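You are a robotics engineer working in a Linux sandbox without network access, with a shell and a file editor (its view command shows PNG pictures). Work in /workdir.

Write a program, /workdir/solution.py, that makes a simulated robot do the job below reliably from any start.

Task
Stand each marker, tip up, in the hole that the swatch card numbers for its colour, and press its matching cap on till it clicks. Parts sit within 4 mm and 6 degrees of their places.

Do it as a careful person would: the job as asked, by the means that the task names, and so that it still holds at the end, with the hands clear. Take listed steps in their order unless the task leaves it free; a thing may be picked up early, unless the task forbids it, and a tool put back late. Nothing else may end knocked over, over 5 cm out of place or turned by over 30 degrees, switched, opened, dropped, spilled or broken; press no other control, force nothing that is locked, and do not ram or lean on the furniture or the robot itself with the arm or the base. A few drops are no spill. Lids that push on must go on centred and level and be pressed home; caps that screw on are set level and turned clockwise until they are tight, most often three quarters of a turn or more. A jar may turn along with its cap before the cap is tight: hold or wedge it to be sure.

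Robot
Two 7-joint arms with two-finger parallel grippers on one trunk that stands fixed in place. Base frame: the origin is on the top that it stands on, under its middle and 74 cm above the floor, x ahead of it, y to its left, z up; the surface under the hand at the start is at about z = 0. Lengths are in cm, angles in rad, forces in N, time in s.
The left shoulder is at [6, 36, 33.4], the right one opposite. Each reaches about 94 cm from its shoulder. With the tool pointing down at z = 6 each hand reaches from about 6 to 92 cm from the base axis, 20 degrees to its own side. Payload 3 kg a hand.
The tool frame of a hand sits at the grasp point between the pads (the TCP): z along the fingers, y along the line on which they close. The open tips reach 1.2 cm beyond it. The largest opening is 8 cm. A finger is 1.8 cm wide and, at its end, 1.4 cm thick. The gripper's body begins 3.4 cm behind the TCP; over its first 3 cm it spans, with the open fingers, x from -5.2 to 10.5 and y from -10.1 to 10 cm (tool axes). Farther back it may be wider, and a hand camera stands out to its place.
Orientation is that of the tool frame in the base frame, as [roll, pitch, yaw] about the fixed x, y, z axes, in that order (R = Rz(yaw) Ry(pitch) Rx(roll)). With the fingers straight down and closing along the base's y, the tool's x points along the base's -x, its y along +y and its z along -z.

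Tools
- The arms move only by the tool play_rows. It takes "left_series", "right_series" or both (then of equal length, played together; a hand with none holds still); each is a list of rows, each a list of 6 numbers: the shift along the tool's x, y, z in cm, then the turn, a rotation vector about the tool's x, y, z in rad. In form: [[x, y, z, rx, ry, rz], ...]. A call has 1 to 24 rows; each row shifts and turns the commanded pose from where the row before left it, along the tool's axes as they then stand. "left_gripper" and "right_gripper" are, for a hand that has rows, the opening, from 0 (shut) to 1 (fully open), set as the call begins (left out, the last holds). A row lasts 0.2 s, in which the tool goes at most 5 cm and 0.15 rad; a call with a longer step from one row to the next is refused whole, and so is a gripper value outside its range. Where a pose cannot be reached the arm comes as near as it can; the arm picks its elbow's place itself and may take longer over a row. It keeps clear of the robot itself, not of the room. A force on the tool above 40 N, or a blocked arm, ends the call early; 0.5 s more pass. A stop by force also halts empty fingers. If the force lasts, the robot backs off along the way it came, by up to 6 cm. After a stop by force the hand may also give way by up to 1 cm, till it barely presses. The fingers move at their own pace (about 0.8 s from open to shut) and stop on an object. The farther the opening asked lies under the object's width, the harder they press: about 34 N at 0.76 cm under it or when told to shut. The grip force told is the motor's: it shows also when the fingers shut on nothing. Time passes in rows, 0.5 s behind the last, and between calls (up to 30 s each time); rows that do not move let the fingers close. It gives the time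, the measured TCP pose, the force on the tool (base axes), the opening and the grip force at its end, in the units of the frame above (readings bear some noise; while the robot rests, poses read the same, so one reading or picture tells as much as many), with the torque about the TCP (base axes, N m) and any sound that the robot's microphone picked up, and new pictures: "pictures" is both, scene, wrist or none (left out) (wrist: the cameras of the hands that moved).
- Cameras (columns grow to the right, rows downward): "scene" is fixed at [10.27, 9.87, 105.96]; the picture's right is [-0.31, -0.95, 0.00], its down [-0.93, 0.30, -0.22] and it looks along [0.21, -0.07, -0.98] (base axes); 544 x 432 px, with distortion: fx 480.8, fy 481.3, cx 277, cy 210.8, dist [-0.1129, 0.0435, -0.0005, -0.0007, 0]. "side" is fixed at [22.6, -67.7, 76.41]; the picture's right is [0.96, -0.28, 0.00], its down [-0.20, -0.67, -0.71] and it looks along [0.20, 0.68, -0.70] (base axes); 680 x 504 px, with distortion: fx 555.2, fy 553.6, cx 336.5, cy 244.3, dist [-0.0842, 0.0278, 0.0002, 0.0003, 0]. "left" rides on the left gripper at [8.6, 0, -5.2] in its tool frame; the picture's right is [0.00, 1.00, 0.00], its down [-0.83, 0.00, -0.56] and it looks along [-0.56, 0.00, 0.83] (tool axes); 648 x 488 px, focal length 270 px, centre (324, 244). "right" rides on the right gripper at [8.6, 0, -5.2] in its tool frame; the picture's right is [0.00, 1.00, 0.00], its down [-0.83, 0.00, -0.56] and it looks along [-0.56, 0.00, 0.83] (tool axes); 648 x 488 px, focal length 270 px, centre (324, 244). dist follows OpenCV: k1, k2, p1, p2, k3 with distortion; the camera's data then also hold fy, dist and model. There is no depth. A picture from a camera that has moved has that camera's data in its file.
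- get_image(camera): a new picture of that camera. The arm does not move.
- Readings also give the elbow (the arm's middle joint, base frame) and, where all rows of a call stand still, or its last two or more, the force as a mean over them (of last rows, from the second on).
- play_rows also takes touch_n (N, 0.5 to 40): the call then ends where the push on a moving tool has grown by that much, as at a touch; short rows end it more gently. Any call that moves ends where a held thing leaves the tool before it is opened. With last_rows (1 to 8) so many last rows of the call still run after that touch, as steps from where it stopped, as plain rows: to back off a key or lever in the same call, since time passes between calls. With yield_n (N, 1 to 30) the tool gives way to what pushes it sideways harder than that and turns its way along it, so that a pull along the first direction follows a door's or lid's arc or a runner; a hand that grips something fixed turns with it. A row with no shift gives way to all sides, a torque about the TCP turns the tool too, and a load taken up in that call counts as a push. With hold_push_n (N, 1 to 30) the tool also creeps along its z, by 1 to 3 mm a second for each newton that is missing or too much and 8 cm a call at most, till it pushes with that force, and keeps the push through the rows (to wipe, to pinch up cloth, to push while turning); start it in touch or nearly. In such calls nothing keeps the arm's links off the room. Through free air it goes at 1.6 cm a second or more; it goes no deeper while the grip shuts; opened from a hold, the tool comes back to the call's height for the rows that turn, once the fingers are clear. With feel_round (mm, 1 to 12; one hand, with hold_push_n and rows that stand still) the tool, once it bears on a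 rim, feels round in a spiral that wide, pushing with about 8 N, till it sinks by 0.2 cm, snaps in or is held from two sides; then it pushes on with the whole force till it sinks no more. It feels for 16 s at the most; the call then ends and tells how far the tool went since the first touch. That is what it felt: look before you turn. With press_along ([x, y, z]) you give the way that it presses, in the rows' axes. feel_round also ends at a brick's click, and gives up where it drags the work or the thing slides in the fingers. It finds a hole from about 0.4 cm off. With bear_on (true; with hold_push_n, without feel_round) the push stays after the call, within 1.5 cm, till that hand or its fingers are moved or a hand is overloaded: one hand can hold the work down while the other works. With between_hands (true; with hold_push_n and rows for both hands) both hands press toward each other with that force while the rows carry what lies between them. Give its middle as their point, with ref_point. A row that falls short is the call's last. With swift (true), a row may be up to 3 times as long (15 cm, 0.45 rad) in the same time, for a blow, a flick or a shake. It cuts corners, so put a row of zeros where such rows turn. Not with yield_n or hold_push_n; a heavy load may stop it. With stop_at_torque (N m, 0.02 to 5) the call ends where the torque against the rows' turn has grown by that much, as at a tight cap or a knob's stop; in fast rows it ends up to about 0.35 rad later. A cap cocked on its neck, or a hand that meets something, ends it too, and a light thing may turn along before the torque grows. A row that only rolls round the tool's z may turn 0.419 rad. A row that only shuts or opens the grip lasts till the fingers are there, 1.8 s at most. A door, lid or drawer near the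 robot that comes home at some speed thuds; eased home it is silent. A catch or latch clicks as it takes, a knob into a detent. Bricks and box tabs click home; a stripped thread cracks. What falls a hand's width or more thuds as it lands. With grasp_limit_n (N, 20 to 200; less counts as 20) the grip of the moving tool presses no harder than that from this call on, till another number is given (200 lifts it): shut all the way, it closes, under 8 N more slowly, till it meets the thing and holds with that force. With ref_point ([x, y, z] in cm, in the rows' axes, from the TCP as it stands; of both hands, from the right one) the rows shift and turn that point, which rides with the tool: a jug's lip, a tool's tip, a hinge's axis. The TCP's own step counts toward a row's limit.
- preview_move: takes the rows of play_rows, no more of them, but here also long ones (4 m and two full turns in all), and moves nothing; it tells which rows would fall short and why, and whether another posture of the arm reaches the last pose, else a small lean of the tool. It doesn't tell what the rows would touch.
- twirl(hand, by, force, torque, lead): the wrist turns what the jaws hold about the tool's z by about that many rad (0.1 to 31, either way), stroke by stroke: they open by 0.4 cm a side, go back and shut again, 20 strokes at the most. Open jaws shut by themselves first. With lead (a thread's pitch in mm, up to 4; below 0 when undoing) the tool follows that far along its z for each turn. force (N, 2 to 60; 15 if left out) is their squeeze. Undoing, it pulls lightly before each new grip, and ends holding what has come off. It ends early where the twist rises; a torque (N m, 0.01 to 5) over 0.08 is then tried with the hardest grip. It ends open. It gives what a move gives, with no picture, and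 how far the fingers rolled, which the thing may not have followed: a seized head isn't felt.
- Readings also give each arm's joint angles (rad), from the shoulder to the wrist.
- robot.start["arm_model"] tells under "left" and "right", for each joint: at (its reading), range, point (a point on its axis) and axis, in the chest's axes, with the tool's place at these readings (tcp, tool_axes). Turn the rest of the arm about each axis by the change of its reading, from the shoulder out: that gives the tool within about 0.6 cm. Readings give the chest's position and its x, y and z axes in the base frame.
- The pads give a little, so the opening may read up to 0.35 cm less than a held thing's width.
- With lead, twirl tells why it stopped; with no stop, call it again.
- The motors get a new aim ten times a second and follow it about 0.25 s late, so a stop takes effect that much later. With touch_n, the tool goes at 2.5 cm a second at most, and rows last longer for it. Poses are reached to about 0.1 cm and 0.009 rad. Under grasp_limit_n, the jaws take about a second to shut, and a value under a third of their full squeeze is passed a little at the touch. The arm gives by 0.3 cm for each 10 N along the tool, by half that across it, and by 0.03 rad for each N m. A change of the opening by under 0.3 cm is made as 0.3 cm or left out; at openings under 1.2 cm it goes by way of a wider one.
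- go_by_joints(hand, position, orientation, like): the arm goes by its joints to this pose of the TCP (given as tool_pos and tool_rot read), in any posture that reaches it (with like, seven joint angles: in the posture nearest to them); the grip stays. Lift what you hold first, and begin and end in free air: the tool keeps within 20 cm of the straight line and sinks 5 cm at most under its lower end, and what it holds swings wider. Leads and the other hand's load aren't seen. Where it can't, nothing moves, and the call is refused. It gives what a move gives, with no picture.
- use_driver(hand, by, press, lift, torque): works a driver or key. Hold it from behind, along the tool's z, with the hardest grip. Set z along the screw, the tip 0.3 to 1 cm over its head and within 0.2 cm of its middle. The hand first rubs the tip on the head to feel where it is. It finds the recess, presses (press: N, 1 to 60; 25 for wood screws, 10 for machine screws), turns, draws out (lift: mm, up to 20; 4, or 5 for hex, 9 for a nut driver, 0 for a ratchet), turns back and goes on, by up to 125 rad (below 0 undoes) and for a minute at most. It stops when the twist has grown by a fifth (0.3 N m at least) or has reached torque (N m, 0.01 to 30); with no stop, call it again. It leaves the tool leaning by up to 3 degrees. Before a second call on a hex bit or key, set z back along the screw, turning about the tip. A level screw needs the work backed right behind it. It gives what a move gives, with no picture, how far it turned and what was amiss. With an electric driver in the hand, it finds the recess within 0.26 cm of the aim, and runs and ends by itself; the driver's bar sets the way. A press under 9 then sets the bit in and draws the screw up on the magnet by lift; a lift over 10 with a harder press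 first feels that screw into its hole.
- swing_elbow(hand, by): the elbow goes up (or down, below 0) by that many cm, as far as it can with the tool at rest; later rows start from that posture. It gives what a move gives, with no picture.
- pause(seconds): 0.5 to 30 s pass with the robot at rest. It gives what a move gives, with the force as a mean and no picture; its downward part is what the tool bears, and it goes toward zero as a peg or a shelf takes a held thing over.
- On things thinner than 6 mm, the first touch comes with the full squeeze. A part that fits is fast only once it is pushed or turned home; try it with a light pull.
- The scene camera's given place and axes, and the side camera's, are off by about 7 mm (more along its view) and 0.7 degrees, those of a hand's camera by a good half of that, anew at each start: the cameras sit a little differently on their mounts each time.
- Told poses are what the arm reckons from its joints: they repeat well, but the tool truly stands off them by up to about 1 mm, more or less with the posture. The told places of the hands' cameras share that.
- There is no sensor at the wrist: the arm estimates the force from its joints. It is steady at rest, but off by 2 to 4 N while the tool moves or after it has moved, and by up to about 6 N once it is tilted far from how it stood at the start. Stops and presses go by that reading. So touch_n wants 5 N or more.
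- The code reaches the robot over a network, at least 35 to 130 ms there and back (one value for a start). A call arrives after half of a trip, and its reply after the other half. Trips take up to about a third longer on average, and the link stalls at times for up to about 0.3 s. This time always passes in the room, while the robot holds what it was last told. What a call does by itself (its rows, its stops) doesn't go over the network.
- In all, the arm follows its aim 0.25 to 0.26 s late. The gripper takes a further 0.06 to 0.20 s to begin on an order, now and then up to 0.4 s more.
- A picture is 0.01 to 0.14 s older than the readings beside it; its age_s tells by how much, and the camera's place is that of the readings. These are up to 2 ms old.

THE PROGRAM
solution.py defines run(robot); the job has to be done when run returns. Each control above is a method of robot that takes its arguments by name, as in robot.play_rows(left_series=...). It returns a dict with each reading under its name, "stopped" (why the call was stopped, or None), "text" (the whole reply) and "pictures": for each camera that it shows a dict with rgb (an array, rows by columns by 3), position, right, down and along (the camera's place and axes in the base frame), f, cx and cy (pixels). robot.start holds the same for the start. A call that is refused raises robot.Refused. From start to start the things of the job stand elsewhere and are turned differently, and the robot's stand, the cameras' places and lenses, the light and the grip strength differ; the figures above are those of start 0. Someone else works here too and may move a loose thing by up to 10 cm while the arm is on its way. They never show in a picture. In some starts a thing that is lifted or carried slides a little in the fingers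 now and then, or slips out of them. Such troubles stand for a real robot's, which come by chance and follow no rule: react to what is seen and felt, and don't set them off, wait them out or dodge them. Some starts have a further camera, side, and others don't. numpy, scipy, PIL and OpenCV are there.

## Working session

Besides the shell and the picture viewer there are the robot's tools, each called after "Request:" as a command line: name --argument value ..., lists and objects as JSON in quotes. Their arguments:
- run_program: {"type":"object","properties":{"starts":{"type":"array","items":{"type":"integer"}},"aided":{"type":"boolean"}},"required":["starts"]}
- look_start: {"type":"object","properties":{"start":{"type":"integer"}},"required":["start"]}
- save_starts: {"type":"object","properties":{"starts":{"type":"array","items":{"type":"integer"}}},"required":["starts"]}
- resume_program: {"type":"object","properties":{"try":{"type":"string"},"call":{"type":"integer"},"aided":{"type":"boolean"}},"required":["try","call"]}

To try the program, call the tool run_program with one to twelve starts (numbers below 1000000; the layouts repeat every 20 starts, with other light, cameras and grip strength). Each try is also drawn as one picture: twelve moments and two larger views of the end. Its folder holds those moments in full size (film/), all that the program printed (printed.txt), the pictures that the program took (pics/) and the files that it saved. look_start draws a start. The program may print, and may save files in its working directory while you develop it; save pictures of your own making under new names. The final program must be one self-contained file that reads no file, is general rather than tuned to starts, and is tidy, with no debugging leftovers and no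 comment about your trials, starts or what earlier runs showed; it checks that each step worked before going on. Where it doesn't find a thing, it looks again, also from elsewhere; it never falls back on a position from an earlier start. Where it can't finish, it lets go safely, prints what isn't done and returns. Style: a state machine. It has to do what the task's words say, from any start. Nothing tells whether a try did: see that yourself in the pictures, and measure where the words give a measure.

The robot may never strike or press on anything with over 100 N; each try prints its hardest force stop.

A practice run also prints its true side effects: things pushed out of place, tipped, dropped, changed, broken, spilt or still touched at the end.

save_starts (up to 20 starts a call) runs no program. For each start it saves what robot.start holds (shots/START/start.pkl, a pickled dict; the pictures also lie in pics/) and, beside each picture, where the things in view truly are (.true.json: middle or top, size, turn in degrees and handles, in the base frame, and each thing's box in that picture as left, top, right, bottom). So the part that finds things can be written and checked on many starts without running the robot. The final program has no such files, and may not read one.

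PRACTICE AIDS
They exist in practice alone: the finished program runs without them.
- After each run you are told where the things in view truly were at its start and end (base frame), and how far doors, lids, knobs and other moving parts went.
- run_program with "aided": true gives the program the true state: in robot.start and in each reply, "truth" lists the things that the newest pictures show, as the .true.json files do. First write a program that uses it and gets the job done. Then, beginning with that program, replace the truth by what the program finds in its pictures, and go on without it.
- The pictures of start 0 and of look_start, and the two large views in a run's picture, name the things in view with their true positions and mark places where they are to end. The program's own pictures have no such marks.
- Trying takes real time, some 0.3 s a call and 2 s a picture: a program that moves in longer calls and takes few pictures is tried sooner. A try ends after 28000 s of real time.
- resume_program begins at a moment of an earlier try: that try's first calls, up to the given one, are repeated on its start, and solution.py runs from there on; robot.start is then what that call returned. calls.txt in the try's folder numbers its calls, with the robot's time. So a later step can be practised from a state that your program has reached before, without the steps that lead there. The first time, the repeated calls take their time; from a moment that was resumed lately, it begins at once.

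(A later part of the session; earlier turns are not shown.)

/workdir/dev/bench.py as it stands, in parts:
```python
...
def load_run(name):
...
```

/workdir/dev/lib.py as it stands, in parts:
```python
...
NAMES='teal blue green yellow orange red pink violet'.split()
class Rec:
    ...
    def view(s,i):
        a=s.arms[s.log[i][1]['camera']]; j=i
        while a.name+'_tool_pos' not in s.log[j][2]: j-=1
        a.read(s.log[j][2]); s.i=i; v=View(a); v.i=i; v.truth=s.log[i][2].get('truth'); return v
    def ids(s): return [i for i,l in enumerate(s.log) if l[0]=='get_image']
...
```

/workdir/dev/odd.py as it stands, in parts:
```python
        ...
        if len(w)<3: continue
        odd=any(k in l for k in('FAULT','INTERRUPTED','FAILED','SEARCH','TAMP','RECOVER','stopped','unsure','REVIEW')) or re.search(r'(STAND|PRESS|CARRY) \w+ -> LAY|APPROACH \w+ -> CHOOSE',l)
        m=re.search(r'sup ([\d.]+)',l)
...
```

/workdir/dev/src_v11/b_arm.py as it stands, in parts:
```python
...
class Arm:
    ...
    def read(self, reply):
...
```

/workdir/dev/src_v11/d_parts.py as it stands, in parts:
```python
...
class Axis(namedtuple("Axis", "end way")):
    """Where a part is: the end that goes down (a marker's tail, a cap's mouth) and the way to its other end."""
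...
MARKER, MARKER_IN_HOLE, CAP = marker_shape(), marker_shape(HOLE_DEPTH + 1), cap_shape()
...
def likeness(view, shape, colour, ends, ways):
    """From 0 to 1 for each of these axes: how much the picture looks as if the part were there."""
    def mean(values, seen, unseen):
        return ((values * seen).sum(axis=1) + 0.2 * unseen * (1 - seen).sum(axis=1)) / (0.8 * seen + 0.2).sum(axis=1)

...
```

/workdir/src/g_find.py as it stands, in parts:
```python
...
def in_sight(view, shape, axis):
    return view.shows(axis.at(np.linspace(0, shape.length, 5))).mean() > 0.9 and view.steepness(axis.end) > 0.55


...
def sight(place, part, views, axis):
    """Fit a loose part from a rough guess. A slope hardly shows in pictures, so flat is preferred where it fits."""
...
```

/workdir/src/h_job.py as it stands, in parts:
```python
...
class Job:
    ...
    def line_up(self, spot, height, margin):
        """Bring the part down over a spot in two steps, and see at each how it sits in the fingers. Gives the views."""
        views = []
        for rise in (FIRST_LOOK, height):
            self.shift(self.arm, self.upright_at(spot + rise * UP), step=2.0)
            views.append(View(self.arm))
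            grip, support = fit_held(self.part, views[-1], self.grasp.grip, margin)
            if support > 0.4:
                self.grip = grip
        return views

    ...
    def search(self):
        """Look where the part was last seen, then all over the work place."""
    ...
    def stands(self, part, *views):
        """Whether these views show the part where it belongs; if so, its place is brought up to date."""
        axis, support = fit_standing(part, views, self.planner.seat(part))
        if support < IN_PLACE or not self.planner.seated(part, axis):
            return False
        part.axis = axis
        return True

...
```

Request:
run_program --starts '[56,34,31,35,2,4,6,9,18,25]' --aided true

```text
start 56: the program ran to its end; ended at 1770 s after 1034 calls; force stops 0; side effects: none; picture: runs/012_start56/film.png
truly, at the start (base frame, cm): broad marker middle [26.6, 19.5, 2.5], turned 90.0 degrees; broad marker middle [26.6, -16.0, 2.5], turned 90.0 degrees; broad marker middle [26.6, -25.0, 2.5], turned 90.0 degrees; broad marker middle [26.6, 28.5, 2.5], turned 90.0 degrees; broad marker middle [26.6, -20.5, 2.5], turned 90.0 degrees; broad marker middle [26.6, 15.0, 2.5], turned 90.0 degrees; broad marker middle [26.6, -29.5, 2.5], turned 90.0 degrees; broad marker middle [26.6, 24.0, 2.5], turned 90.0 degrees; marker cap middle [45.0, -1.6, 1.8], turned 102.0 degrees; marker cap middle [45.8, 33.6, 1.8], turned -146.0 degrees; marker cap middle [42.6, 19.8, 1.8], turned 74.0 degrees; marker cap middle [46.2, -30.5, 1.8], turned 76.0 degrees; marker cap middle [39.5, 35.8, 0.7], turned 111.0 degrees; marker cap middle [46.7, 24.6, 1.8], turned -98.0 degrees; marker cap middle [45.1, 7.5, 1.8], turned 126.0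 degrees; marker cap middle [41.3, 3.7, 1.8], turned 130.0 degrees
truly, at the end (base frame, cm): broad marker middle [29.8, 6.7, 8.9], turned -90.0 degrees; broad marker middle [29.7, 1.9, 8.9], turned -62.0 degrees; broad marker middle [10.9, -5.3, 0.6], turned -143.0 degrees; broad marker middle [29.7, -7.7, 8.9], turned -120.0 degrees; broad marker middle [24.7, 6.7, 8.9], turned -91.0 degrees; broad marker middle [25.2, 1.8, 8.9], turned -90.0 degrees; broad marker middle [24.7, -2.9, 8.9], turned 91.0 degrees; broad marker middle [25.2, -7.8, 8.9], turned -90.0 degrees; marker cap middle [29.8, 6.7, 14.8], turned 17.0 degrees; marker cap middle [29.7, 1.9, 14.8], turned 15.0 degrees; marker cap middle [42.6, 19.8, 1.8], turned 74.0 degrees; marker cap middle [29.7, -7.7, 14.8], turned 25.0 degrees; marker cap middle [24.7, 6.7, 14.8], turned -104.0 degrees; marker cap middle [25.7, 1.7, 14.8], turned 15.0 degrees; marker cap middle [24.7, -2.9, 14.8], turned 15.0 degrees; marker cap middle [25.7, -8.0, 14.8], turned 13.0 degrees
REFUSED go_by_joints it found no way there; nothing moved
REFUSED go_by_joints it found no way there; nothing moved
REFUSED go_by_joints it found no way there; nothing moved
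Not done: the marker of hue 107 degrees is not in its place.
Not done: the cap of hue 107 degrees is not in its place.
calls 1035 wall 2697 cpu 220

start 34: the program ran to its end; ended at 1209 s after 719 calls; force stops 0; side effects: none; picture: runs/012_start34/film.png
truly, at the start (base frame, cm): broad marker middle [26.6, 19.5, 2.5], turned 90.0 degrees; broad marker middle [26.7, -16.0, 2.5], turned 90.0 degrees; broad marker middle [26.7, -25.0, 2.5], turned 90.0 degrees; broad marker middle [26.6, 28.5, 2.5], turned 90.0 degrees; broad marker middle [26.7, -20.5, 2.5], turned 90.0 degrees; broad marker middle [26.6, 15.0, 2.5], turned 90.0 degrees; broad marker middle [26.7, -29.5, 2.5], turned 90.0 degrees; broad marker middle [26.6, 24.0, 2.5], turned 90.0 degrees; marker cap middle [46.3, -18.2, 1.8], turned -124.0 degrees; marker cap middle [41.2, 16.9, 1.8], turned -178.0 degrees; marker cap middle [44.6, 38.2, 0.7], turned 43.0 degrees; marker cap middle [43.3, -10.0, 1.8], turned -172.0 degrees; marker cap middle [38.5, 6.0, 1.8], turned -143.0 degrees; marker cap middle [37.2, 17.2, 1.8], turned 52.0 degrees; marker cap middle [45.6, -13.8, 1.8], turned 102.0 degrees; marker cap middle [42.0, -24.7, 1.8], turned -69.0 degrees
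truly, at the end (base frame, cm): broad marker middle [29.7, 6.7, 8.9], turned -89.0 degrees; broad marker middle [29.6, 2.0, 8.9], turned -89.0 degrees; broad marker middle [29.6, -2.8, 8.9], turned 30.0 degrees; broad marker middle [29.6, -7.6, 8.9], turned -89.0 degrees; broad marker middle [24.7, 6.8, 8.9], turned -90.0 degrees; broad marker middle [24.5, 2.0, 8.9], turned 30.0 degrees; broad marker middle [24.6, -2.8, 8.9], turned -90.0 degrees; broad marker middle [24.7, -7.6, 8.9], turned -90.0 degrees; marker cap middle [29.7, 6.8, 14.8], turned 16.0 degrees; marker cap middle [29.6, 2.0, 14.8], turned 15.0 degrees; marker cap middle [29.6, -2.8, 14.8], turned -15.0 degrees; marker cap middle [29.6, -7.6, 14.8], turned 15.0 degrees; marker cap middle [24.7, 6.8, 14.8], turned 18.0 degrees; marker cap middle [24.5, 2.0, 14.8], turned 16.0 degrees; marker cap middle [24.6, -2.8, 14.8], turned -44.0 degrees; marker cap middle [24.7, -7.6, 14.8], turned 15.0 degrees
calls 720 wall 2040 cpu 97

start 31: the program ran to its end; ended at 1667 s after 960 calls; force stops 0; side effects: none; picture: runs/012_start31/film.png
truly, at the start (base frame, cm): broad marker middle [31.6, 19.5, 2.5], turned 90.0 degrees; broad marker middle [31.6, -16.0, 2.5], turned 90.0 degrees; broad marker middle [31.6, -25.0, 2.5], turned 90.0 degrees; broad marker middle [31.6, 28.5, 2.5], turned 90.0 degrees; broad marker middle [31.6, -20.5, 2.5], turned 90.0 degrees; broad marker middle [31.6, 15.0, 2.5], turned 90.0 degrees; broad marker middle [31.6, -29.5, 2.5], turned 90.0 degrees; broad marker middle [31.6, 24.0, 2.5], turned 90.0 degrees; marker cap middle [50.3, -10.8, 1.8], turned -22.0 degrees; marker cap middle [49.8, 19.4, 1.8], turned 96.0 degrees; marker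 cap middle [47.3, 21.9, 1.8], turned -89.0 degrees; marker cap middle [49.0, -29.9, 1.8], turned 131.0 degrees; marker cap middle [49.4, 26.5, 1.8], turned -138.0 degrees; marker cap middle [41.3, 32.0, 1.8], turned 158.0 degrees; marker cap middle [51.6, -6.8, 1.8], turned -83.0 degrees; marker cap middle [47.2, 0.5, 1.8], turned -75.0 degrees
truly, at the end (base frame, cm): broad marker middle [34.8, 6.6, 8.9], turned -90.0 degrees; broad marker middle [34.7, 1.9, 8.9], turned -89.0 degrees; broad marker middle [34.7, -2.8, 8.9], turned -61.0 degrees; broad marker middle [34.7, -7.7, 8.9], turned -90.0 degrees; broad marker middle [29.6, 6.7, 8.9], turned 120.0 degrees; broad marker middle [29.7, 1.8, 8.9], turned 65.0 degrees; broad marker middle [29.7, -3.0, 8.9], turned -92.0 degrees; broad marker middle [29.7, -7.7, 8.9], turned -89.0 degrees; marker cap middle [34.8, 6.6, 14.8], turned 15.0 degrees; marker cap middle [34.7, 1.9, 14.8], turned 15.0 degrees; marker cap middle [34.7, -2.8, 14.8], turned 16.0 degrees; marker cap middle [34.7, -7.7, 14.8], turned 15.0 degrees; marker cap middle [29.6, 6.7, 14.8], turned 105.0 degrees; marker cap middle [29.7, 1.8, 14.8], turned 15.0 degrees; marker cap middle [29.7, -3.0, 14.8], turned 15.0 degrees; marker cap middle [53.4, 10.7, 0.7], turned 179.0 degrees
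Not done: the cap of hue 277 degrees is not in its place.
calls 961 wall 2505 cpu 153

start 35: the program ran to its end; ended at 1281 s after 732 calls; force stops 0; side effects: none; picture: runs/012_start35/film.png
truly, at the start (base frame, cm): broad marker middle [26.6, 24.5, 2.5], turned 90.0 degrees; broad marker middle [26.6, -11.0, 2.5], turned 90.0 degrees; broad marker middle [26.6, -20.0, 2.5], turned 90.0 degrees; broad marker middle [26.6, 33.5, 2.5], turned 90.0 degrees; broad marker middle [26.6, -15.5, 2.5], turned 90.0 degrees; broad marker middle [26.6, 20.0, 2.5], turned 90.0 degrees; broad marker middle [26.6, -24.5, 2.5], turned 90.0 degrees; broad marker middle [26.6, 29.0, 2.5], turned 90.0 degrees; marker cap middle [44.5, 9.6, 1.8], turned 41.0 degrees; marker cap middle [34.4, 11.6, 1.8], turned 59.0 degrees; marker cap middle [42.5, 19.9, 1.8], turned 136.0 degrees; marker cap middle [40.8, 2.7, 1.8], turned 3.0 degrees; marker cap middle [47.5, 41.5, 0.7], turned -124.0 degrees; marker cap middle [38.8, 36.4, 1.8], turned -127.0 degrees; marker cap middle [41.9, -6.2, 1.8], turned -157.0 degrees; marker cap middle [43.2, -22.6, 1.8], turned 104.0 degrees
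truly, at the end (base frame, cm): broad marker middle [29.7, 11.7, 8.9], turned -90.0 degrees; broad marker middle [29.6, 6.8, 8.9], turned -90.0 degrees; broad marker middle [29.7, 2.1, 8.9], turned -90.0 degrees; broad marker middle [29.7, -2.7, 8.9], turned -90.0 degrees; broad marker middle [24.7, 11.6, 8.9], turned 90.0 degrees; broad marker middle [24.7, 7.0, 8.9], turned -90.0 degrees; broad marker middle [24.7, 2.0, 8.9], turned -90.0 degrees; broad marker middle [24.6, -2.7, 8.9], turned -90.0 degrees; marker cap middle [29.7, 11.7, 14.8], turned 16.0 degrees; marker cap middle [29.6, 6.8, 14.8], turned 45.0 degrees; marker cap middle [29.7, 2.1, 14.8], turned 10.0 degrees; marker cap middle [29.7, -2.7, 14.8], turned 15.0 degrees; marker cap middle [24.7, 11.6, 14.8], turned -133.0 degrees; marker cap middle [24.7, 7.0, 14.8], turned 17.0 degrees; marker cap middle [24.7, 2.0, 14.8], turned 15.0 degrees; marker cap middle [24.6, -2.7, 14.8], turned 15.0 degrees
calls 733 wall 2067 cpu 96

start 2: the program ran to its end; ended at 1596 s after 821 calls; force stops 0; side effects: none; picture: runs/012_start2/film.png
truly, at the start (base frame, cm): broad marker middle [26.6, 19.5, 2.5], turned 90.0 degrees; broad marker middle [26.6, -16.0, 2.5], turned 90.0 degrees; broad marker middle [26.6, -25.0, 2.5], turned 90.0 degrees; broad marker middle [26.6, 28.5, 2.5], turned 90.0 degrees; broad marker middle [26.6, -20.5, 2.5], turned 90.0 degrees; broad marker middle [26.6, 15.0, 2.5], turned 90.0 degrees; broad marker middle [26.6, -29.5, 2.5], turned 90.0 degrees; broad marker middle [26.6, 24.0, 2.5], turned 90.0 degrees; marker cap middle [41.4, -14.5, 1.8], turned -137.0 degrees; marker cap middle [34.5, 10.9, 1.8], turned 177.0 degrees; marker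 cap middle [45.5, 19.8, 1.8], turned -47.0 degrees; marker cap middle [40.8, -5.1, 1.8], turned 166.0 degrees; marker cap middle [36.6, 32.0, 1.8], turned -123.0 degrees; marker cap middle [45.9, 29.7, 1.8], turned 87.0 degrees; marker cap middle [41.5, -23.5, 1.8], turned -126.0 degrees; marker cap middle [41.2, 5.3, 1.8], turned -71.0 degrees
truly, at the end (base frame, cm): broad marker middle [29.7, 6.6, 8.9], turned -90.0 degrees; broad marker middle [29.8, 1.8, 8.9], turned -104.0 degrees; broad marker middle [29.8, -2.9, 8.9], turned -90.0 degrees; broad marker middle [29.7, -7.7, 8.9], turned -91.0 degrees; broad marker middle [26.7, -20.5, 2.5], turned 90.0 degrees; broad marker middle [24.6, 1.9, 8.9], turned -90.0 degrees; broad marker middle [24.7, -2.9, 8.9], turned -90.0 degrees; broad marker middle [24.7, -7.7, 8.9], turned -91.0 degrees; marker cap middle [33.4, 5.6, 1.8], turned 6.0 degrees; marker cap middle [29.8, 1.8, 14.8], turned 17.0 degrees; marker cap middle [29.7, -2.9, 14.8], turned 15.0 degrees; marker cap middle [29.7, -7.7, 14.8], turned -126.0 degrees; marker cap middle [36.5, 31.8, 1.8], turned -131.0 degrees; marker cap middle [24.6, 1.9, 14.8], turned 15.0 degrees; marker cap middle [24.7, -2.9, 14.8], turned 9.0 degrees; marker cap middle [24.7, -7.7, 14.8], turned 15.0 degrees
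Not done: the marker of hue 22 degrees is not in its place.
Not done: the cap of hue 22 degrees is not in its place.
Not done: the cap of hue 183 degrees is not in its place.
calls 822 wall 2559 cpu 300

start 4: the program ran to its end; ended at 1456 s after 797 calls; force stops 0; side effects: none; picture: runs/012_start4/film.png
truly, at the start (base frame, cm): broad marker middle [26.6, 19.5, 2.5], turned 90.0 degrees; broad marker middle [26.6, -16.0, 2.5], turned 90.0 degrees; broad marker middle [26.6, -25.0, 2.5], turned 90.0 degrees; broad marker middle [26.6, 28.5, 2.5], turned 90.0 degrees; broad marker middle [26.6, -20.5, 2.5], turned 90.0 degrees; broad marker middle [26.6, 15.0, 2.5], turned 90.0 degrees; broad marker middle [26.6, -29.5, 2.5], turned 90.0 degrees; broad marker middle [26.6, 24.0, 2.5], turned 90.0 degrees; marker cap middle [42.8, -2.6, 1.8], turned -127.0 degrees; marker cap middle [43.8, 21.7, 1.8], turned 55.0 degrees; marker cap middle [45.4, 12.2, 1.8], turned -59.0 degrees; marker cap middle [45.7, -11.2, 1.8], turned 132.0 degrees; marker cap middle [43.1, 30.6, 1.8], turned 53.0 degrees; marker cap middle [37.5, 7.9, 1.8], turned -147.0 degrees; marker cap middle [46.1, -29.8, 1.8], turned -20.0 degrees; marker cap middle [39.5, 2.9, 1.8], turned -116.0 degrees
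truly, at the end (base frame, cm): broad marker middle [29.7, 6.6, 8.9], turned -57.0 degrees; broad marker middle [29.6, 1.9, 8.9], turned -100.0 degrees; broad marker middle [29.7, -2.9, 8.9], turned -93.0 degrees; broad marker middle [29.7, -7.7, 8.9], turned -90.0 degrees; broad marker middle [24.7, 6.8, 8.9], turned -90.0 degrees; broad marker middle [24.7, 2.0, 8.9], turned 91.0 degrees; broad marker middle [24.6, -2.9, 8.9], turned 57.0 degrees; broad marker middle [24.7, -7.7, 8.9], turned -90.0 degrees; marker cap middle [29.7, 6.6, 14.8], turned 15.0 degrees; marker cap middle [29.6, 2.0, 14.8], turned 15.0 degrees; marker cap middle [29.7, -2.9, 14.8], turned 13.0 degrees; marker cap middle [29.7, -7.7, 14.8], turned 15.0 degrees; marker cap middle [24.7, 6.8, 14.8], turned -43.0 degrees; marker cap middle [24.7, 2.0, 14.8], turned 15.0 degrees; marker cap middle [24.6, -2.9, 14.8], turned 15.0 degrees; marker cap middle [24.7, -7.7, 14.8], turned -16.0 degrees
calls 798 wall 2312 cpu 104

start 6: the program ran to its end; ended at 1592 s after 878 calls; force stops 0; side effects: none; picture: runs/012_start6/film.png
truly, at the start (base frame, cm): broad marker middle [26.6, 19.5, 2.5], turned 90.0 degrees; broad marker middle [26.6, -16.0, 2.5], turned 90.0 degrees; broad marker middle [26.6, -25.0, 2.5], turned 90.0 degrees; broad marker middle [26.6, 28.5, 2.5], turned 90.0 degrees; broad marker middle [26.6, -20.5, 2.5], turned 90.0 degrees; broad marker middle [26.6, 15.0, 2.5], turned 90.0 degrees; broad marker middle [26.6, -29.5, 2.5], turned 90.0 degrees; broad marker middle [26.6, 24.0, 2.5], turned 90.0 degrees; marker cap middle [44.9, -31.3, 1.8], turned 39.0 degrees; marker cap middle [45.7, 32.8, 1.8], turned 74.0 degrees; marker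 cap middle [37.7, -2.1, 1.8], turned 99.0 degrees; marker cap middle [39.6, -23.9, 1.8], turned 66.0 degrees; marker cap middle [35.9, 31.3, 1.8], turned 140.0 degrees; marker cap middle [44.7, 29.5, 1.8], turned 6.0 degrees; marker cap middle [41.7, 1.8, 1.8], turned 142.0 degrees; marker cap middle [44.7, -10.1, 1.8], turned -167.0 degrees
truly, at the end (base frame, cm): broad marker middle [29.7, 6.7, 8.9], turned -90.0 degrees; broad marker middle [29.7, 1.9, 8.9], turned -90.0 degrees; broad marker middle [29.6, -2.9, 8.9], turned 30.0 degrees; broad marker middle [25.4, 28.1, 1.7], turned 1.0 degrees; broad marker middle [24.7, 6.7, 8.9], turned -90.0 degrees; broad marker middle [24.7, 1.8, 8.9], turned -90.0 degrees; broad marker middle [24.7, -2.9, 8.9], turned -90.0 degrees; broad marker middle [24.7, -7.8, 8.9], turned -90.0 degrees; marker cap middle [29.7, 6.7, 14.8], turned 14.0 degrees; marker cap middle [29.7, 1.9, 14.8], turned 15.0 degrees; marker cap middle [29.6, -2.9, 14.8], turned 15.0 degrees; marker cap middle [38.4, -10.1, 1.8], turned 90.0 degrees; marker cap middle [24.7, 6.7, 14.8], turned 16.0 degrees; marker cap middle [24.7, 1.8, 14.8], turned 15.0 degrees; marker cap middle [24.7, -2.9, 14.8], turned 15.0 degrees; marker cap middle [24.7, -7.8, 14.8], turned 15.0 degrees
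Not done: the marker of hue 52 degrees is not in its place.
Not done: the cap of hue 52 degrees is not in its place.
calls 879 wall 2464 cpu 149

start 9: the program ran to its end; ended at 2223 s after 1033 calls; force stops 0; side effects: none; picture: runs/012_start9/film.png
truly, at the start (base frame, cm): broad marker middle [26.6, 19.5, 2.5], turned 90.0 degrees; broad marker middle [26.6, -16.0, 2.5], turned 90.0 degrees; broad marker middle [26.6, -25.0, 2.5], turned 90.0 degrees; broad marker middle [26.6, 28.5, 2.5], turned 90.0 degrees; broad marker middle [26.6, -20.5, 2.5], turned 90.0 degrees; broad marker middle [26.6, 15.0, 2.5], turned 90.0 degrees; broad marker middle [26.6, -29.5, 2.5], turned 90.0 degrees; broad marker middle [26.6, 24.0, 2.5], turned 90.0 degrees; marker cap middle [46.8, 6.2, 1.8], turned 27.0 degrees; marker cap middle [46.4, 15.8, 1.8], turned 177.0 degrees; marker cap middle [42.5, 22.6, 1.8], turned 77.0 degrees; marker cap middle [44.9, -29.6, 1.8], turned 71.0 degrees; marker cap middle [43.3, 18.2, 1.8], turned -136.0 degrees; marker cap middle [48.0, 30.7, 1.6], turned -3.0 degrees; marker cap middle [41.3, -4.8, 1.8], turned -86.0 degrees; marker cap middle [45.9, -0.3, 1.8], turned -124.0 degrees
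truly, at the end (base frame, cm): broad marker middle [29.6, 6.7, 8.9], turned -90.0 degrees; broad marker middle [29.8, 1.9, 8.9], turned -102.0 degrees; broad marker middle [34.9, 19.8, 1.7], turned 180.0 degrees; broad marker middle [29.7, -7.7, 8.9], turned -90.0 degrees; broad marker middle [24.7, 6.8, 8.9], turned -90.0 degrees; broad marker middle [24.7, 2.0, 8.9], turned -90.0 degrees; broad marker middle [33.4, -28.2, 2.1], turned 89.0 degrees; broad marker middle [26.4, 12.7, 4.5], turned 180.0 degrees; marker cap middle [29.6, 6.7, 14.8], turned 20.0 degrees; marker cap middle [29.8, 1.9, 14.8], turned -43.0 degrees; marker cap middle [42.5, 22.6, 1.8], turned 77.0 degrees; marker cap middle [29.7, -7.7, 14.8], turned 155.0 degrees; marker cap middle [24.7, 6.8, 14.8], turned -165.0 degrees; marker cap middle [24.7, 2.0, 14.8], turned -15.0 degrees; marker cap middle [41.3, -4.8, 1.8], turned -86.0 degrees; marker cap middle [45.9, -0.3, 1.8], turned -124.0 degrees
REFUSED go_by_joints it found no way there; nothing moved
Not done: the marker of hue 276 degrees is not in its place.
Not done: the marker of hue 339 degrees is not in its place.
Not done: the marker of hue 108 degrees is not in its place.
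Not done: the cap of hue 276 degrees is not in its place.
Not done: the cap of hue 339 degrees is not in its place.
Not done: the cap of hue 108 degrees is not in its place.
calls 1034 wall 3807 cpu 654

start 18: the program ran to its end; ended at 1755 s after 990 calls; force stops 0; side effects: none; picture: runs/012_start18/film.png
truly, at the start (base frame, cm): broad marker middle [26.6, 19.5, 2.5], turned 90.0 degrees; broad marker middle [26.6, -16.0, 2.5], turned 90.0 degrees; broad marker middle [26.6, -25.0, 2.5], turned 90.0 degrees; broad marker middle [26.6, 28.5, 2.5], turned 90.0 degrees; broad marker middle [26.6, -20.5, 2.5], turned 90.0 degrees; broad marker middle [26.6, 15.0, 2.5], turned 90.0 degrees; broad marker middle [26.6, -29.5, 2.5], turned 90.0 degrees; broad marker middle [26.6, 24.0, 2.5], turned 90.0 degrees; marker cap middle [44.5, -7.0, 1.8], turned 170.0 degrees; marker cap middle [34.8, 2.0, 1.8], turned 36.0 degrees; marker cap middle [29.7, 31.9, 1.8], turned -162.0 degrees; marker cap middle [42.6, -2.4, 1.8], turned -166.0 degrees; marker cap middle [44.9, 27.5, 1.8], turned 167.0 degrees; marker cap middle [35.5, 34.3, 1.5], turned 120.0 degrees; marker cap middle [46.1, -20.8, 1.8], turned 103.0 degrees; marker cap middle [43.4, 5.1, 1.8], turned 164.0 degrees
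truly, at the end (base frame, cm): broad marker middle [29.6, 6.7, 8.9], turned -90.0 degrees; broad marker middle [29.7, 2.0, 8.9], turned -90.0 degrees; broad marker middle [29.7, -2.9, 8.9], turned -89.0 degrees; broad marker middle [29.5, -7.8, 8.9], turned -90.0 degrees; broad marker middle [24.8, 6.7, 8.9], turned -91.0 degrees; broad marker middle [24.6, 1.8, 8.9], turned 91.0 degrees; broad marker middle [6.2, -2.7, 0.6], turned -27.0 degrees; broad marker middle [24.8, -7.6, 8.9], turned -90.0 degrees; marker cap middle [29.6, 6.7, 14.8], turned -165.0 degrees; marker cap middle [29.7, 2.0, 14.8], turned -15.0 degrees; marker cap middle [29.7, -2.9, 14.8], turned 13.0 degrees; marker cap middle [29.5, -7.8, 14.8], turned 14.0 degrees; marker cap middle [24.8, 6.7, 14.8], turned 15.0 degrees; marker cap middle [24.6, 1.8, 14.8], turned -15.0 degrees; marker cap middle [46.2, -20.8, 1.8], turned 101.0 degrees; marker cap middle [24.8, -7.6, 14.8], turned 18.0 degrees
Not done: the marker of hue 339 degrees is not in its place.
Not done: the cap of hue 339 degrees is not in its place.
calls 991 wall 2795 cpu 254

start 25: the program ran to its end; ended at 1274 s after 742 calls; force stops 0; side effects: none; picture: runs/012_start25/film.png
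truly, at the start (base frame, cm): broad marker middle [26.6, 24.5, 2.5], turned 90.0 degrees; broad marker middle [26.6, -11.0, 2.5], turned 90.0 degrees; broad marker middle [26.6, -20.0, 2.5], turned 90.0 degrees; broad marker middle [26.6, 33.5, 2.5], turned 90.0 degrees; broad marker middle [26.6, -15.5, 2.5], turned 90.0 degrees; broad marker middle [26.6, 20.0, 2.5], turned 90.0 degrees; broad marker middle [26.6, -24.5, 2.5], turned 90.0 degrees; broad marker middle [26.6, 29.0, 2.5], turned 90.0 degrees; marker cap middle [44.7, 2.3, 1.8], turned 179.0 degrees; marker cap middle [44.8, 35.3, 1.8], turned -33.0 degrees; marker cap middle [42.9, 28.9, 1.8], turned 156.0 degrees; marker cap middle [46.2, -17.1, 1.8], turned -115.0 degrees; marker cap middle [42.8, 20.9, 1.8], turned -104.0 degrees; marker cap middle [36.1, -3.9, 1.8], turned -173.0 degrees; marker cap middle [46.6, -11.0, 1.8], turned 4.0 degrees; marker cap middle [45.0, 10.7, 1.8], turned 56.0 degrees
truly, at the end (base frame, cm): broad marker middle [21.6, 17.4, 1.7], turned -110.0 degrees; broad marker middle [29.5, 6.9, 8.9], turned -89.0 degrees; broad marker middle [29.2, 2.2, 8.9], turned -90.0 degrees; broad marker middle [29.7, -2.7, 8.9], turned -90.0 degrees; broad marker middle [24.2, 11.4, 8.9], turned -87.0 degrees; broad marker middle [24.2, 7.1, 8.9], turned -90.0 degrees; broad marker middle [24.7, 2.1, 8.9], turned -90.0 degrees; broad marker middle [24.6, -2.8, 8.9], turned -120.0 degrees; marker cap middle [44.7, 2.3, 1.8], turned 179.0 degrees; marker cap middle [29.5, 6.9, 14.8], turned 15.0 degrees; marker cap middle [28.7, 2.2, 14.8], turned 16.0 degrees; marker cap middle [29.7, -2.7, 14.8], turned 14.0 degrees; marker cap middle [23.7, 11.1, 14.8], turned 18.0 degrees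; marker cap middle [23.7, 7.2, 14.8], turned 15.0 degrees; marker cap middle [24.7, 2.1, 14.8], turned -21.0 degrees; marker cap middle [24.6, -2.8, 14.8], turned 25.0 degrees
REFUSED go_by_joints it found no way there; nothing moved
REFUSED go_by_joints it found no way there; nothing moved
REFUSED go_by_joints it found no way there; nothing moved
Not done: the marker of hue 183 degrees is not in its place.
Not done: the cap of hue 183 degrees is not in its place.
calls 743 wall 2054 cpu 101
```

```bash
cd /workdir; cat > dev/story.py <<'E'
# the story of one part in a trace: story.py run part [limit]
import sys,re
L=open('runs/%s/trace.txt'%sys.argv[1]).read().split('\n'); n=0; prev=None
for i,l in enumerate(L):
    if sys.argv[2] not in l or 'fit_standing' in l and float(re.search(r'sup (\S+)',l)[1])>.55 or 'fit_held' in l and float(re.search(r'sup (\S+)',l)[1])>.6: continue
    if re.search(r'CHOOSE \w+ -> (SEARCH|REVIEW|CONFIRM)|RECOVER|APPROACH \w+ -> PICK|CARRY \w+ -> (STAND|PRESS)|REVIEW',l): continue
    l=re.sub(r' +',' ',re.sub(r' cpu [0-4]$','',l)); l=re.sub(r"INTERRUPTED \[.*\]\s","INTERRUPTED ",l)
    print(l[:135]); n+=1
    if n>=int((sys.argv+[22])[3]): break
E
for a in "012_start31 cviolet 24" "012_start2 morange 12" "012_start2 cteal 24" "012_start6 myellow 12" "012_start25 mteal 16"; do echo "== $a"; python3 dev/story.py $a; done
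```

```text
== 012_start31 cviolet 24
 58 77 SURVEY - -> CHOOSE unsure ['mred', 'mblue', 'cviolet'] worst [32.15 -0.53 5.29] cpu 42
 95 171 SEARCH cviolet -> CHOOSE sure True flat True at [47.04 0.47 1.79] err [-0.16 -0.03 -0.01] tilt 90/90
 400 699 CHOOSE cviolet -> APPROACH left (47.5,0.6,2.7 az206 t25) open 2.9 st 2.8 
 406 710 fit_resting cviolet sup 0.01 moved [-0.99 -2.29 0. ] like 0.00 err [ 2.27 3.31 -0.01] tilt 90/90
 406 710 APPROACH cviolet -> SEARCH 
 411 717 SEARCH cviolet -> CHOOSE sure True flat True at [43.85 -4.44 1.79] err [-0.15 -0.04 -0.01] tilt 90/90
 411 717 CHOOSE cviolet -> APPROACH right (44.8,-4.1,2.7 az203 t32) open 2.5 st 3.3 
 421 735 fit_resting cviolet sup 0.94 moved [0.11 0.04 0. ] like 0.93 err [-0.04 0.01 -0.01] tilt 90/90
 425 742 PICK cviolet -> CARRY w 1.29 
 429 750 FAULT drop cviolet share 0.5 (37.4,-5.9,25.2 az284 t-15)
 429 750 CARRY cviolet INTERRUPTED self.travel(arm, pose.raised(HOLE_DEPTH + FIRST_LOOK))
 455 792 SEARCH cviolet -> CHOOSE sure True flat True at [53.27 10.69 0.7 ] err [-0.13 -0.01 -0. ] tilt 90/90 cpu 6
 937 1626 SEARCH cviolet -> CHOOSE sure True flat True at [53.27 10.67 0.69] err [-0.13 -0.03 -0.01] tilt 90/90
 948 1645 SEARCH cviolet -> CHOOSE sure True flat True at [53.28 10.64 0.7 ] err [-0.12 -0.06 -0. ] tilt 90/90
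 952 1651 SEARCH cviolet -> CHOOSE sure True flat True at [53.27 10.67 0.7 ] err [-0.13 -0.03 -0. ] tilt 90/90
== 012_start2 morange 12
 127 232 CHOOSE morange -> APPROACH left (22.0,-20.5,3.1 az-1 t40) open 2.8 st 10.3 
 129 236 APPROACH morange INTERRUPTED self.travel(arm, grasp.pose.raised(HOVER), grasp.opening)
 131 238 CHOOSE morange -> APPROACH left (21.6,-20.5,3.1 az-1 t26) open 2.8 st 10.7 
 132 239 APPROACH morange INTERRUPTED self.travel(arm, grasp.pose.raised(HOVER), grasp.opening)
 181 326 CHOOSE morange -> APPROACH left (21.6,-20.5,3.4 az17 t25) open 3.2 st 10.7 RELAY
 189 344 APPROACH morange INTERRUPTED self.shift(arm, goal)
 189 344 CHOOSE morange -> APPROACH left (21.6,-20.5,3.6 az-19 t25) open 3.2 st 10.7 RELAY
 190 350 APPROACH morange INTERRUPTED self.travel(arm, grasp.pose.raised(HOVER), grasp.opening)
 190 350 CHOOSE morange -> APPROACH left (21.6,-20.5,3.6 az34 t25) open 3.7 st 10.7 RELAY cpu 5
 191 355 APPROACH morange INTERRUPTED self.travel(arm, grasp.pose.raised(HOVER), grasp.opening)
 692 1221 SEARCH morange -> CHOOSE sure True flat True at [ 25.25 -20.5 2.48] err [-1.45 -0. -0.02] tilt 90/90
 726 1304 SEARCH morange -> CHOOSE sure True flat True at [ 25.28 -20.51 2.48] err [-1.42 -0.01 -0.02] tilt 90/90
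== 012_start2 cteal 24
 548 964 CHOOSE cteal -> APPROACH right (41.4,-14.5,2.6 az216 t15) open 5.8 st 2.3 RELAY
 553 975 fit_resting cteal sup 1.00 moved [-0.1 -0.07 0. ] like 1.00 err [ 0. -0.02 -0.04] tilt 90/90
 557 982 PICK cteal -> LAY_DOWN w 4.56 
 563 992 LAY_DOWN cteal -> CHOOSE w 5.66 
 563 992 CHOOSE cteal -> APPROACH right (39.1,-8.4,2.7 az135 t38) open 2.5 st 3.3 
 567 998 fit_resting cteal sup 0.96 moved [ 0.02 -0. 0. ] like 1.00 err [-0.06 0.04 -0.04] tilt 90/90
 571 1005 PICK cteal -> CARRY w 1.31 
 575 1015 FAULT drop cteal share 0.6 (33.9,1.0,25.2 az274 t-18)
 575 1015 CARRY cteal INTERRUPTED self.travel(arm, pose.raised(HOLE_DEPTH + FIRST_LOOK))
 588 1035 SEARCH cteal -> CHOOSE sure True flat True at [33.42 5.59 1.76] err [ 0.02 -0.01 -0.04] tilt 90/90
 712 1250 SEARCH cteal -> CHOOSE sure True flat True at [33.39 5.56 1.76] err [-0.01 -0.04 -0.04] tilt 90/90
 743 1358 SEARCH cteal -> CHOOSE sure True flat True at [33.38 5.54 1.76] err [-0.02 -0.06 -0.04] tilt 90/90
 779 1446 SEARCH cteal -> CHOOSE sure True flat True at [33.41 5.56 1.76] err [ 0.01 -0.04 -0.04] tilt 90/90
 812 1550 SEARCH cteal -> CHOOSE sure True flat True at [33.38 5.55 1.76] err [-0.02 -0.05 -0.04] tilt 90/90
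== 012_start6 myellow 12
 580 1044 CHOOSE myellow -> APPROACH left (28.0,28.5,3.5 az180 t40) open 2.8 st 8.4 
 588 1059 fit_resting myellow sup 0.98 moved [-0.05 -0.03 0. ] like 0.99 err [ 0.1 -0.03 0.01] tilt 90/90
 592 1067 PICK myellow -> CARRY w 1.23 
 596 1074 FAULT drop myellow share 0.2 (28.6,20.4,27.6 az140 t20)
 596 1074 CARRY myellow INTERRUPTED self.travel(arm, pose.raised(HOLE_DEPTH + FIRST_LOOK))
 610 1094 SEARCH myellow -> CHOOSE sure True flat True at [26.31 31.84 1.71] err [0.01 0.04 0.01] tilt 90/90
 632 1132 CHOOSE myellow -> APPROACH left (25.7,35.4,2.8 az135 t42) open 3.7 st 10.7 RELAY
 638 1146 fit_resting myellow sup 0.99 moved [-0.06 0.07 -0. ] like 0.67 err [-0.04 0.11 0.01] tilt 90/90
 642 1154 PICK myellow -> LAY_DOWN w 0.90 
 643 1155 LAY_DOWN myellow INTERRUPTED self.shift(arm, corners[0])
 650 1163 SEARCH myellow -> CHOOSE sure True flat True at [25.38 28.07 1.71] err [-0.02 -0.03 0.01] tilt 90/90
 794 1437 SEARCH myellow -> CHOOSE sure True flat True at [25.4 28.05 1.71] err [ 0. -0.05 0.01] tilt 90/90
== 012_start25 mteal 16
 432 761 CHOOSE mteal -> APPROACH left (30.3,24.5,3.6 az180 t33) open 2.8 st 10.7 
 438 775 fit_resting mteal sup 0.98 moved [ 0.14 -0.18 0. ] like 1.00 err [ 0.11 -0. 0.05] tilt 90/90
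 442 782 PICK mteal -> CARRY w 1.21 
 448 794 FAULT drop mteal share 0.8 (30.7,14.4,29.9 az39 t-38)
 448 794 CARRY mteal INTERRUPTED self.travel(arm, pose.raised(HOLE_DEPTH + FIRST_LOOK))
 458 808 SEARCH mteal -> CHOOSE sure True flat True at [21.61 17.42 1.75] err [0.01 0.02 0.05] tilt 90/90
 458 808 CHOOSE mteal -> APPROACH right (19.5,18.2,2.8 az340 t40) open 2.8 st 9.4 
 469 830 APPROACH mteal INTERRUPTED self.shift(arm, goal)
 469 830 CHOOSE mteal -> APPROACH right (19.5,18.2,2.7 az340 t26) open 2.8 st 9.4 
 471 832 APPROACH mteal INTERRUPTED self.shift(arm, goal)
 517 915 CHOOSE mteal -> APPROACH right (18.3,18.6,2.8 az358 t15) open 3.2 st 10.7 RELAY
 524 930 APPROACH mteal INTERRUPTED self.shift(arm, goal)
 525 930 CHOOSE mteal -> APPROACH right (18.3,18.6,2.9 az358 t42) open 3.2 st 10.7 RELAY
 526 932 APPROACH mteal INTERRUPTED self.travel(arm, grasp.pose.raised(HOVER), grasp.opening)
 677 1176 SEARCH mteal -> CHOOSE sure True flat True at [21.61 17.42 1.75] err [0.01 0.02 0.05] tilt 90/90
 677 1176 CHOOSE mteal -> APPROACH right (19.5,18.2,2.8 az340 t40) open 2.8 st 9.4 
```

```bash
cd /workdir; for d in runs/012_*; do echo "== $d"; awk '/FAULT (miss|unpressed)/{on=1; printf "\n   %s %s %s %s:", $1,$4,$5,$6; next} on&&/feel/{printf " %s%s%s", $4=="6.0"?"":$4, substr($5,1,1), $NF=="click"?"!":""} on&&/fit_standing m/{match($0,/tilt [0-9]+\/[0-9]+/); printf " (%s)", substr($0,RSTART+5,RLENGTH-5)} on&&/(PRESS|TAMP|CONFIRM) /{printf " %s>%s", substr($3,1,2),$6; if($6=="CHOOSE"||$6=="SEARCH"||$6=="LAY_DOWN")on=0}' $d/trace.txt; echo; done; grep -h "blocked" runs/012_*/trace.txt | cut -c1-150 | head
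```

```text
== runs/012_start18

   324 miss cviolet -0.6: t t t t t f f 20t! PR>CONFIRM CO>CHOOSE
   362 miss corange 0.9: t f t 20t 33t (0/5) t f f 20t 33f (5/5) t t t t t t f f 20t! PR>CONFIRM CO>CHOOSE
   756 unpressed cgreen : (1/0) f f CO>TAMP t 32t! TA>CHOOSE
== runs/012_start2

   208 miss cviolet -0.6: t t f f 20t 33f (4/5) t t t t t t t (7/6) t f f 20t! PR>CONFIRM CO>CHOOSE
   277 unpressed cpink : (0/0) f f CO>TAMP t 32t! TA>CHOOSE
   535 miss cyellow 0.6: t t f f 20t! PR>CONFIRM CO>CHOOSE
== runs/012_start25

   550 miss cgreen -0.6: t t t f f 20t! PR>CONFIRM CO>CHOOSE
   584 miss cblue 0.9: t f f 20t 33f (0/0) t f f 20t! PR>CONFIRM CO>CHOOSE
   640 unpressed cyellow : (0/0) f f CO>TAMP t 32t! TA>CHOOSE
== runs/012_start31

   476 miss cpink 0.9: t f f 20t 33f (6/5) t f t 20t 33f! PR>CONFIRM CO>CHOOSE
   711 unpressed cblue : (1/0) f f CO>TAMP t 32t! TA>CHOOSE
   786 miss cyellow -0.9: t t f f 20t 33f (5/5) t f f 20f! PR>CONFIRM CO>CHOOSE
== runs/012_start34

   245 unpressed corange : (0/0) f f CO>TAMP t 32t! TA>CHOOSE
   286 miss cviolet 0.9: t f f 20t 33t (6/5) t f f 20t! PR>CONFIRM CO>CHOOSE
   682 miss cteal 0.6: t t t f f 20t 33t (5/5) f f 20t! PR>CONFIRM CO>CHOOSE
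== runs/012_start35

   289 miss cred 0.9: t f f 20t 33t (7/6) f f 20t! PR>CONFIRM CO>CHOOSE
   342 miss cpink 0.9: t f f 20t 33t (5/5) t f f 20t! PR>CONFIRM CO>CHOOSE
   698 unpressed cyellow : (0/0) f f CO>TAMP t 32t! TA>CHOOSE
== runs/012_start4

   351 miss cviolet 0.9: t f f 20t 33f (6/6) f f 20t! PR>CONFIRM CO>CHOOSE
   669 miss cyellow 0.9: t f f 20t 33f (6/6) t t f f 20t! PR>CONFIRM CO>CHOOSE
   725 unpressed cgreen : (1/0) f f CO>TAMP t 32t! TA>CHOOSE
== runs/012_start56

   336 miss cred 0.9: t f f 20t 33t (5/5) f f 20t! PR>CONFIRM CO>CHOOSE
   388 miss corange 0.9: t f f 20t 33f (2/5) f f 20t 33f (2/5) f f 20t 33f PR>CONFIRM CO>SEARCH
   707 unpressed cteal : (0/0) f f CO>TAMP t 32t! TA>CHOOSE
== runs/012_start6

   318 miss cviolet -0.6: t t t t t f f 20t! PR>CONFIRM CO>CHOOSE
   375 miss corange 0.6: t t t f f 20t 33t (6/5) t f t 20t 33t! PR>CONFIRM CO>CHOOSE
   664 unpressed cteal : (0/0) f f CO>TAMP t 32t! TA>CHOOSE
== runs/012_start9

   307 miss corange -0.9: f f 20t 33f (3/5) t t t t t t t (5/6) t t f f 20t 33f PR>CONFIRM CO>SEARCH
   657 miss cblue 0.6: t t f f 20t! PR>CONFIRM CO>CHOOSE
```

```bash
cd /workdir; export OMP_NUM_THREADS=1; cat > dev/q6.py <<'E'
exec(open('/workdir/dev/bench.py').read())
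# true way round against the flipped one, for each marker in the survey pictures
for name in sys.argv[1:]:
    r=load_run(name); V=[r.view(i) for i in r.ids()[:13]]; W=r.place; row=[]
    for n,t in zip(NAMES,r.start['truth']):
        p=r.parts['m'+n]; c=np.array(t['centre']); w=np.array([1.,0,0]); res=[]
        for ax in (Axis(c-7.15*w,w),Axis(c+7.15*w,-w),Axis(c+5.7*w,-w)):
            s=sight(W,p,V,ax); sh=[v for v in V if in_sight(v,MARKER,s.axis)]
            res.append((s.support,np.mean([likeness(v,MARKER,p.colour,*s.axis)[0] for v in sh]) if sh else 0))
        f=max(res[1:]); row.append('%s %.2f/%.2f v %.2f/%.2f'%(n[:2],*res[0],*f))
    print(name[4:],' | '.join(row),flush=True)
E
python3 dev/q6.py 012_start2 011_start21 011_start27 011_start29 > dev/o3.txt & python3 dev/q6.py 011_start31 011_start34 011_start35 011_start56 011_start48; wait; cat dev/o3.txt; head -12 runs/012_start2/trace.txt | cut -c1-140
```

```text
start31 te 0.74/0.99 v 0.58/0.93 | bl 0.80/0.99 v 0.57/0.88 | gr 0.68/0.96 v 0.52/0.77 | ye 0.96/1.00 v 0.66/0.96 | or 0.84/0.97 v 0.55/0.90 | re 0.87/0.99 v 0.58/0.93 | pi 0.94/0.99 v 0.70/0.99 | vi 0.79/0.96 v 0.51/0.78
start34 te 0.79/1.00 v 0.61/0.93 | bl 0.82/0.99 v 0.62/0.82 | gr 0.86/0.88 v 0.55/0.73 | ye 1.00/1.00 v 0.71/0.98 | or 0.86/0.96 v 0.59/0.91 | re 0.82/0.99 v 0.62/0.95 | pi 0.96/1.00 v 0.72/0.93 | vi 0.84/0.98 v 0.57/0.83
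start35 te 0.78/1.00 v 0.57/0.95 | bl 0.81/0.99 v 0.60/0.88 | gr 0.87/0.82 v 0.65/0.81 | ye 0.97/0.99 v 0.70/0.80 | or 0.78/0.92 v 0.58/0.89 | re 0.80/0.99 v 0.53/0.81 | pi 0.95/0.93 v 0.74/0.86 | vi 0.76/0.97 v 0.53/0.68
start56 te 0.76/1.00 v 0.56/0.93 | bl 0.79/0.99 v 0.57/0.86 | gr 0.76/0.82 v 0.56/0.71 | ye 0.95/0.99 v 0.67/0.79 | or 0.83/0.85 v 0.56/0.80 | re 0.78/0.99 v 0.58/0.96 | pi 0.92/0.98 v 0.66/0.92 | vi 0.76/0.94 v 0.53/0.90
start48 te 0.79/1.00 v 0.59/0.88 | bl 0.80/1.00 v 0.55/0.84 | gr 0.86/0.97 v 0.65/0.75 | ye 0.95/1.00 v 0.71/0.97 | or 0.86/0.93 v 0.57/0.90 | re 0.83/0.97 v 0.51/0.72 | pi 0.96/1.00 v 0.70/0.90 | vi 0.84/0.96 v 0.60/0.71
start2 te 0.80/1.00 v 0.57/0.92 | bl 0.78/0.99 v 0.57/0.82 | gr 0.91/0.95 v 0.59/0.78 | ye 0.97/1.00 v 0.72/0.97 | or 0.83/0.92 v 0.58/0.87 | re 0.84/0.99 v 0.62/0.95 | pi 0.99/1.00 v 0.68/0.85 | vi 0.85/0.96 v 0.57/0.82
start21 te 0.75/0.99 v 0.50/0.87 | bl 0.82/0.99 v 0.59/0.95 | gr 0.83/0.89 v 0.53/0.75 | ye 0.91/1.00 v 0.72/0.97 | or 0.85/0.94 v 0.57/0.88 | re 0.83/0.99 v 0.59/0.96 | pi 0.93/1.00 v 0.64/0.93 | vi 0.75/0.95 v 0.58/0.83
start27 te 0.81/0.97 v 0.56/0.90 | bl 0.76/1.00 v 0.56/0.87 | gr 0.84/0.78 v 0.53/0.71 | ye 0.90/1.00 v 0.67/0.97 | or 0.81/0.82 v 0.58/0.85 | re 0.82/1.00 v 0.58/0.94 | pi 0.96/0.99 v 0.72/0.96 | vi 0.73/0.96 v 0.58/0.87
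start29 te 0.78/0.99 v 0.57/0.89 | bl 0.81/0.99 v 0.55/0.92 | gr 0.84/0.96 v 0.58/0.86 | ye 0.93/1.00 v 0.77/0.98 | or 0.83/0.92 v 0.62/0.86 | re 0.86/0.99 v 0.62/0.95 | pi 0.96/0.99 v 0.74/0.96 | vi 0.78/0.96 v 0.59/0.88
  70    94 SURVEY - -> CHOOSE unsure ['mred', 'mblue', 'cviolet', 'cyellow'] worst [27.18 -0.48  5.26] cpu 46
  70    94 CHOOSE mred -> SEARCH  cpu 0
  82   144 SEARCH mred -> CHOOSE sure True flat True at [26.71 15.03  2.48] err [ 0.11  0.03 -0.02] tilt 90/90 cpu 7
  82   144 CHOOSE mblue -> SEARCH  cpu 0
  97   174 SEARCH mblue -> CHOOSE sure True flat True at [ 26.63 -15.95   2.48] err [ 0.03  0.05 -0.02] tilt 90/90 cpu 3
  97   174 CHOOSE mred -> APPROACH left (30.3,15.0,3.5 az180 t33) open 2.8 st 10.7  cpu 5
 110   202     fit_resting mred sup 0.96 moved [ 0.01 -0.04  0.01] like 1.00 err [ 0.12 -0.02 -0.01] tilt 90/90
 110   202 APPROACH mred -> PICK  cpu 0
 112   206     feel 6.0 free left [ 0.   -0.03  0.05] F [ 0.5 -0.6  1.7]  
 114   209 PICK mred -> CARRY w 1.22  cpu 0
 118   220 CARRY mred -> STAND w 1.22  cpu 0
 120   221     fit_held mred sup 0.89 dend [-0.04 -0.01  0.06] dang 0.5 err [0.06 0.03 0.01] tilt 0/0
```

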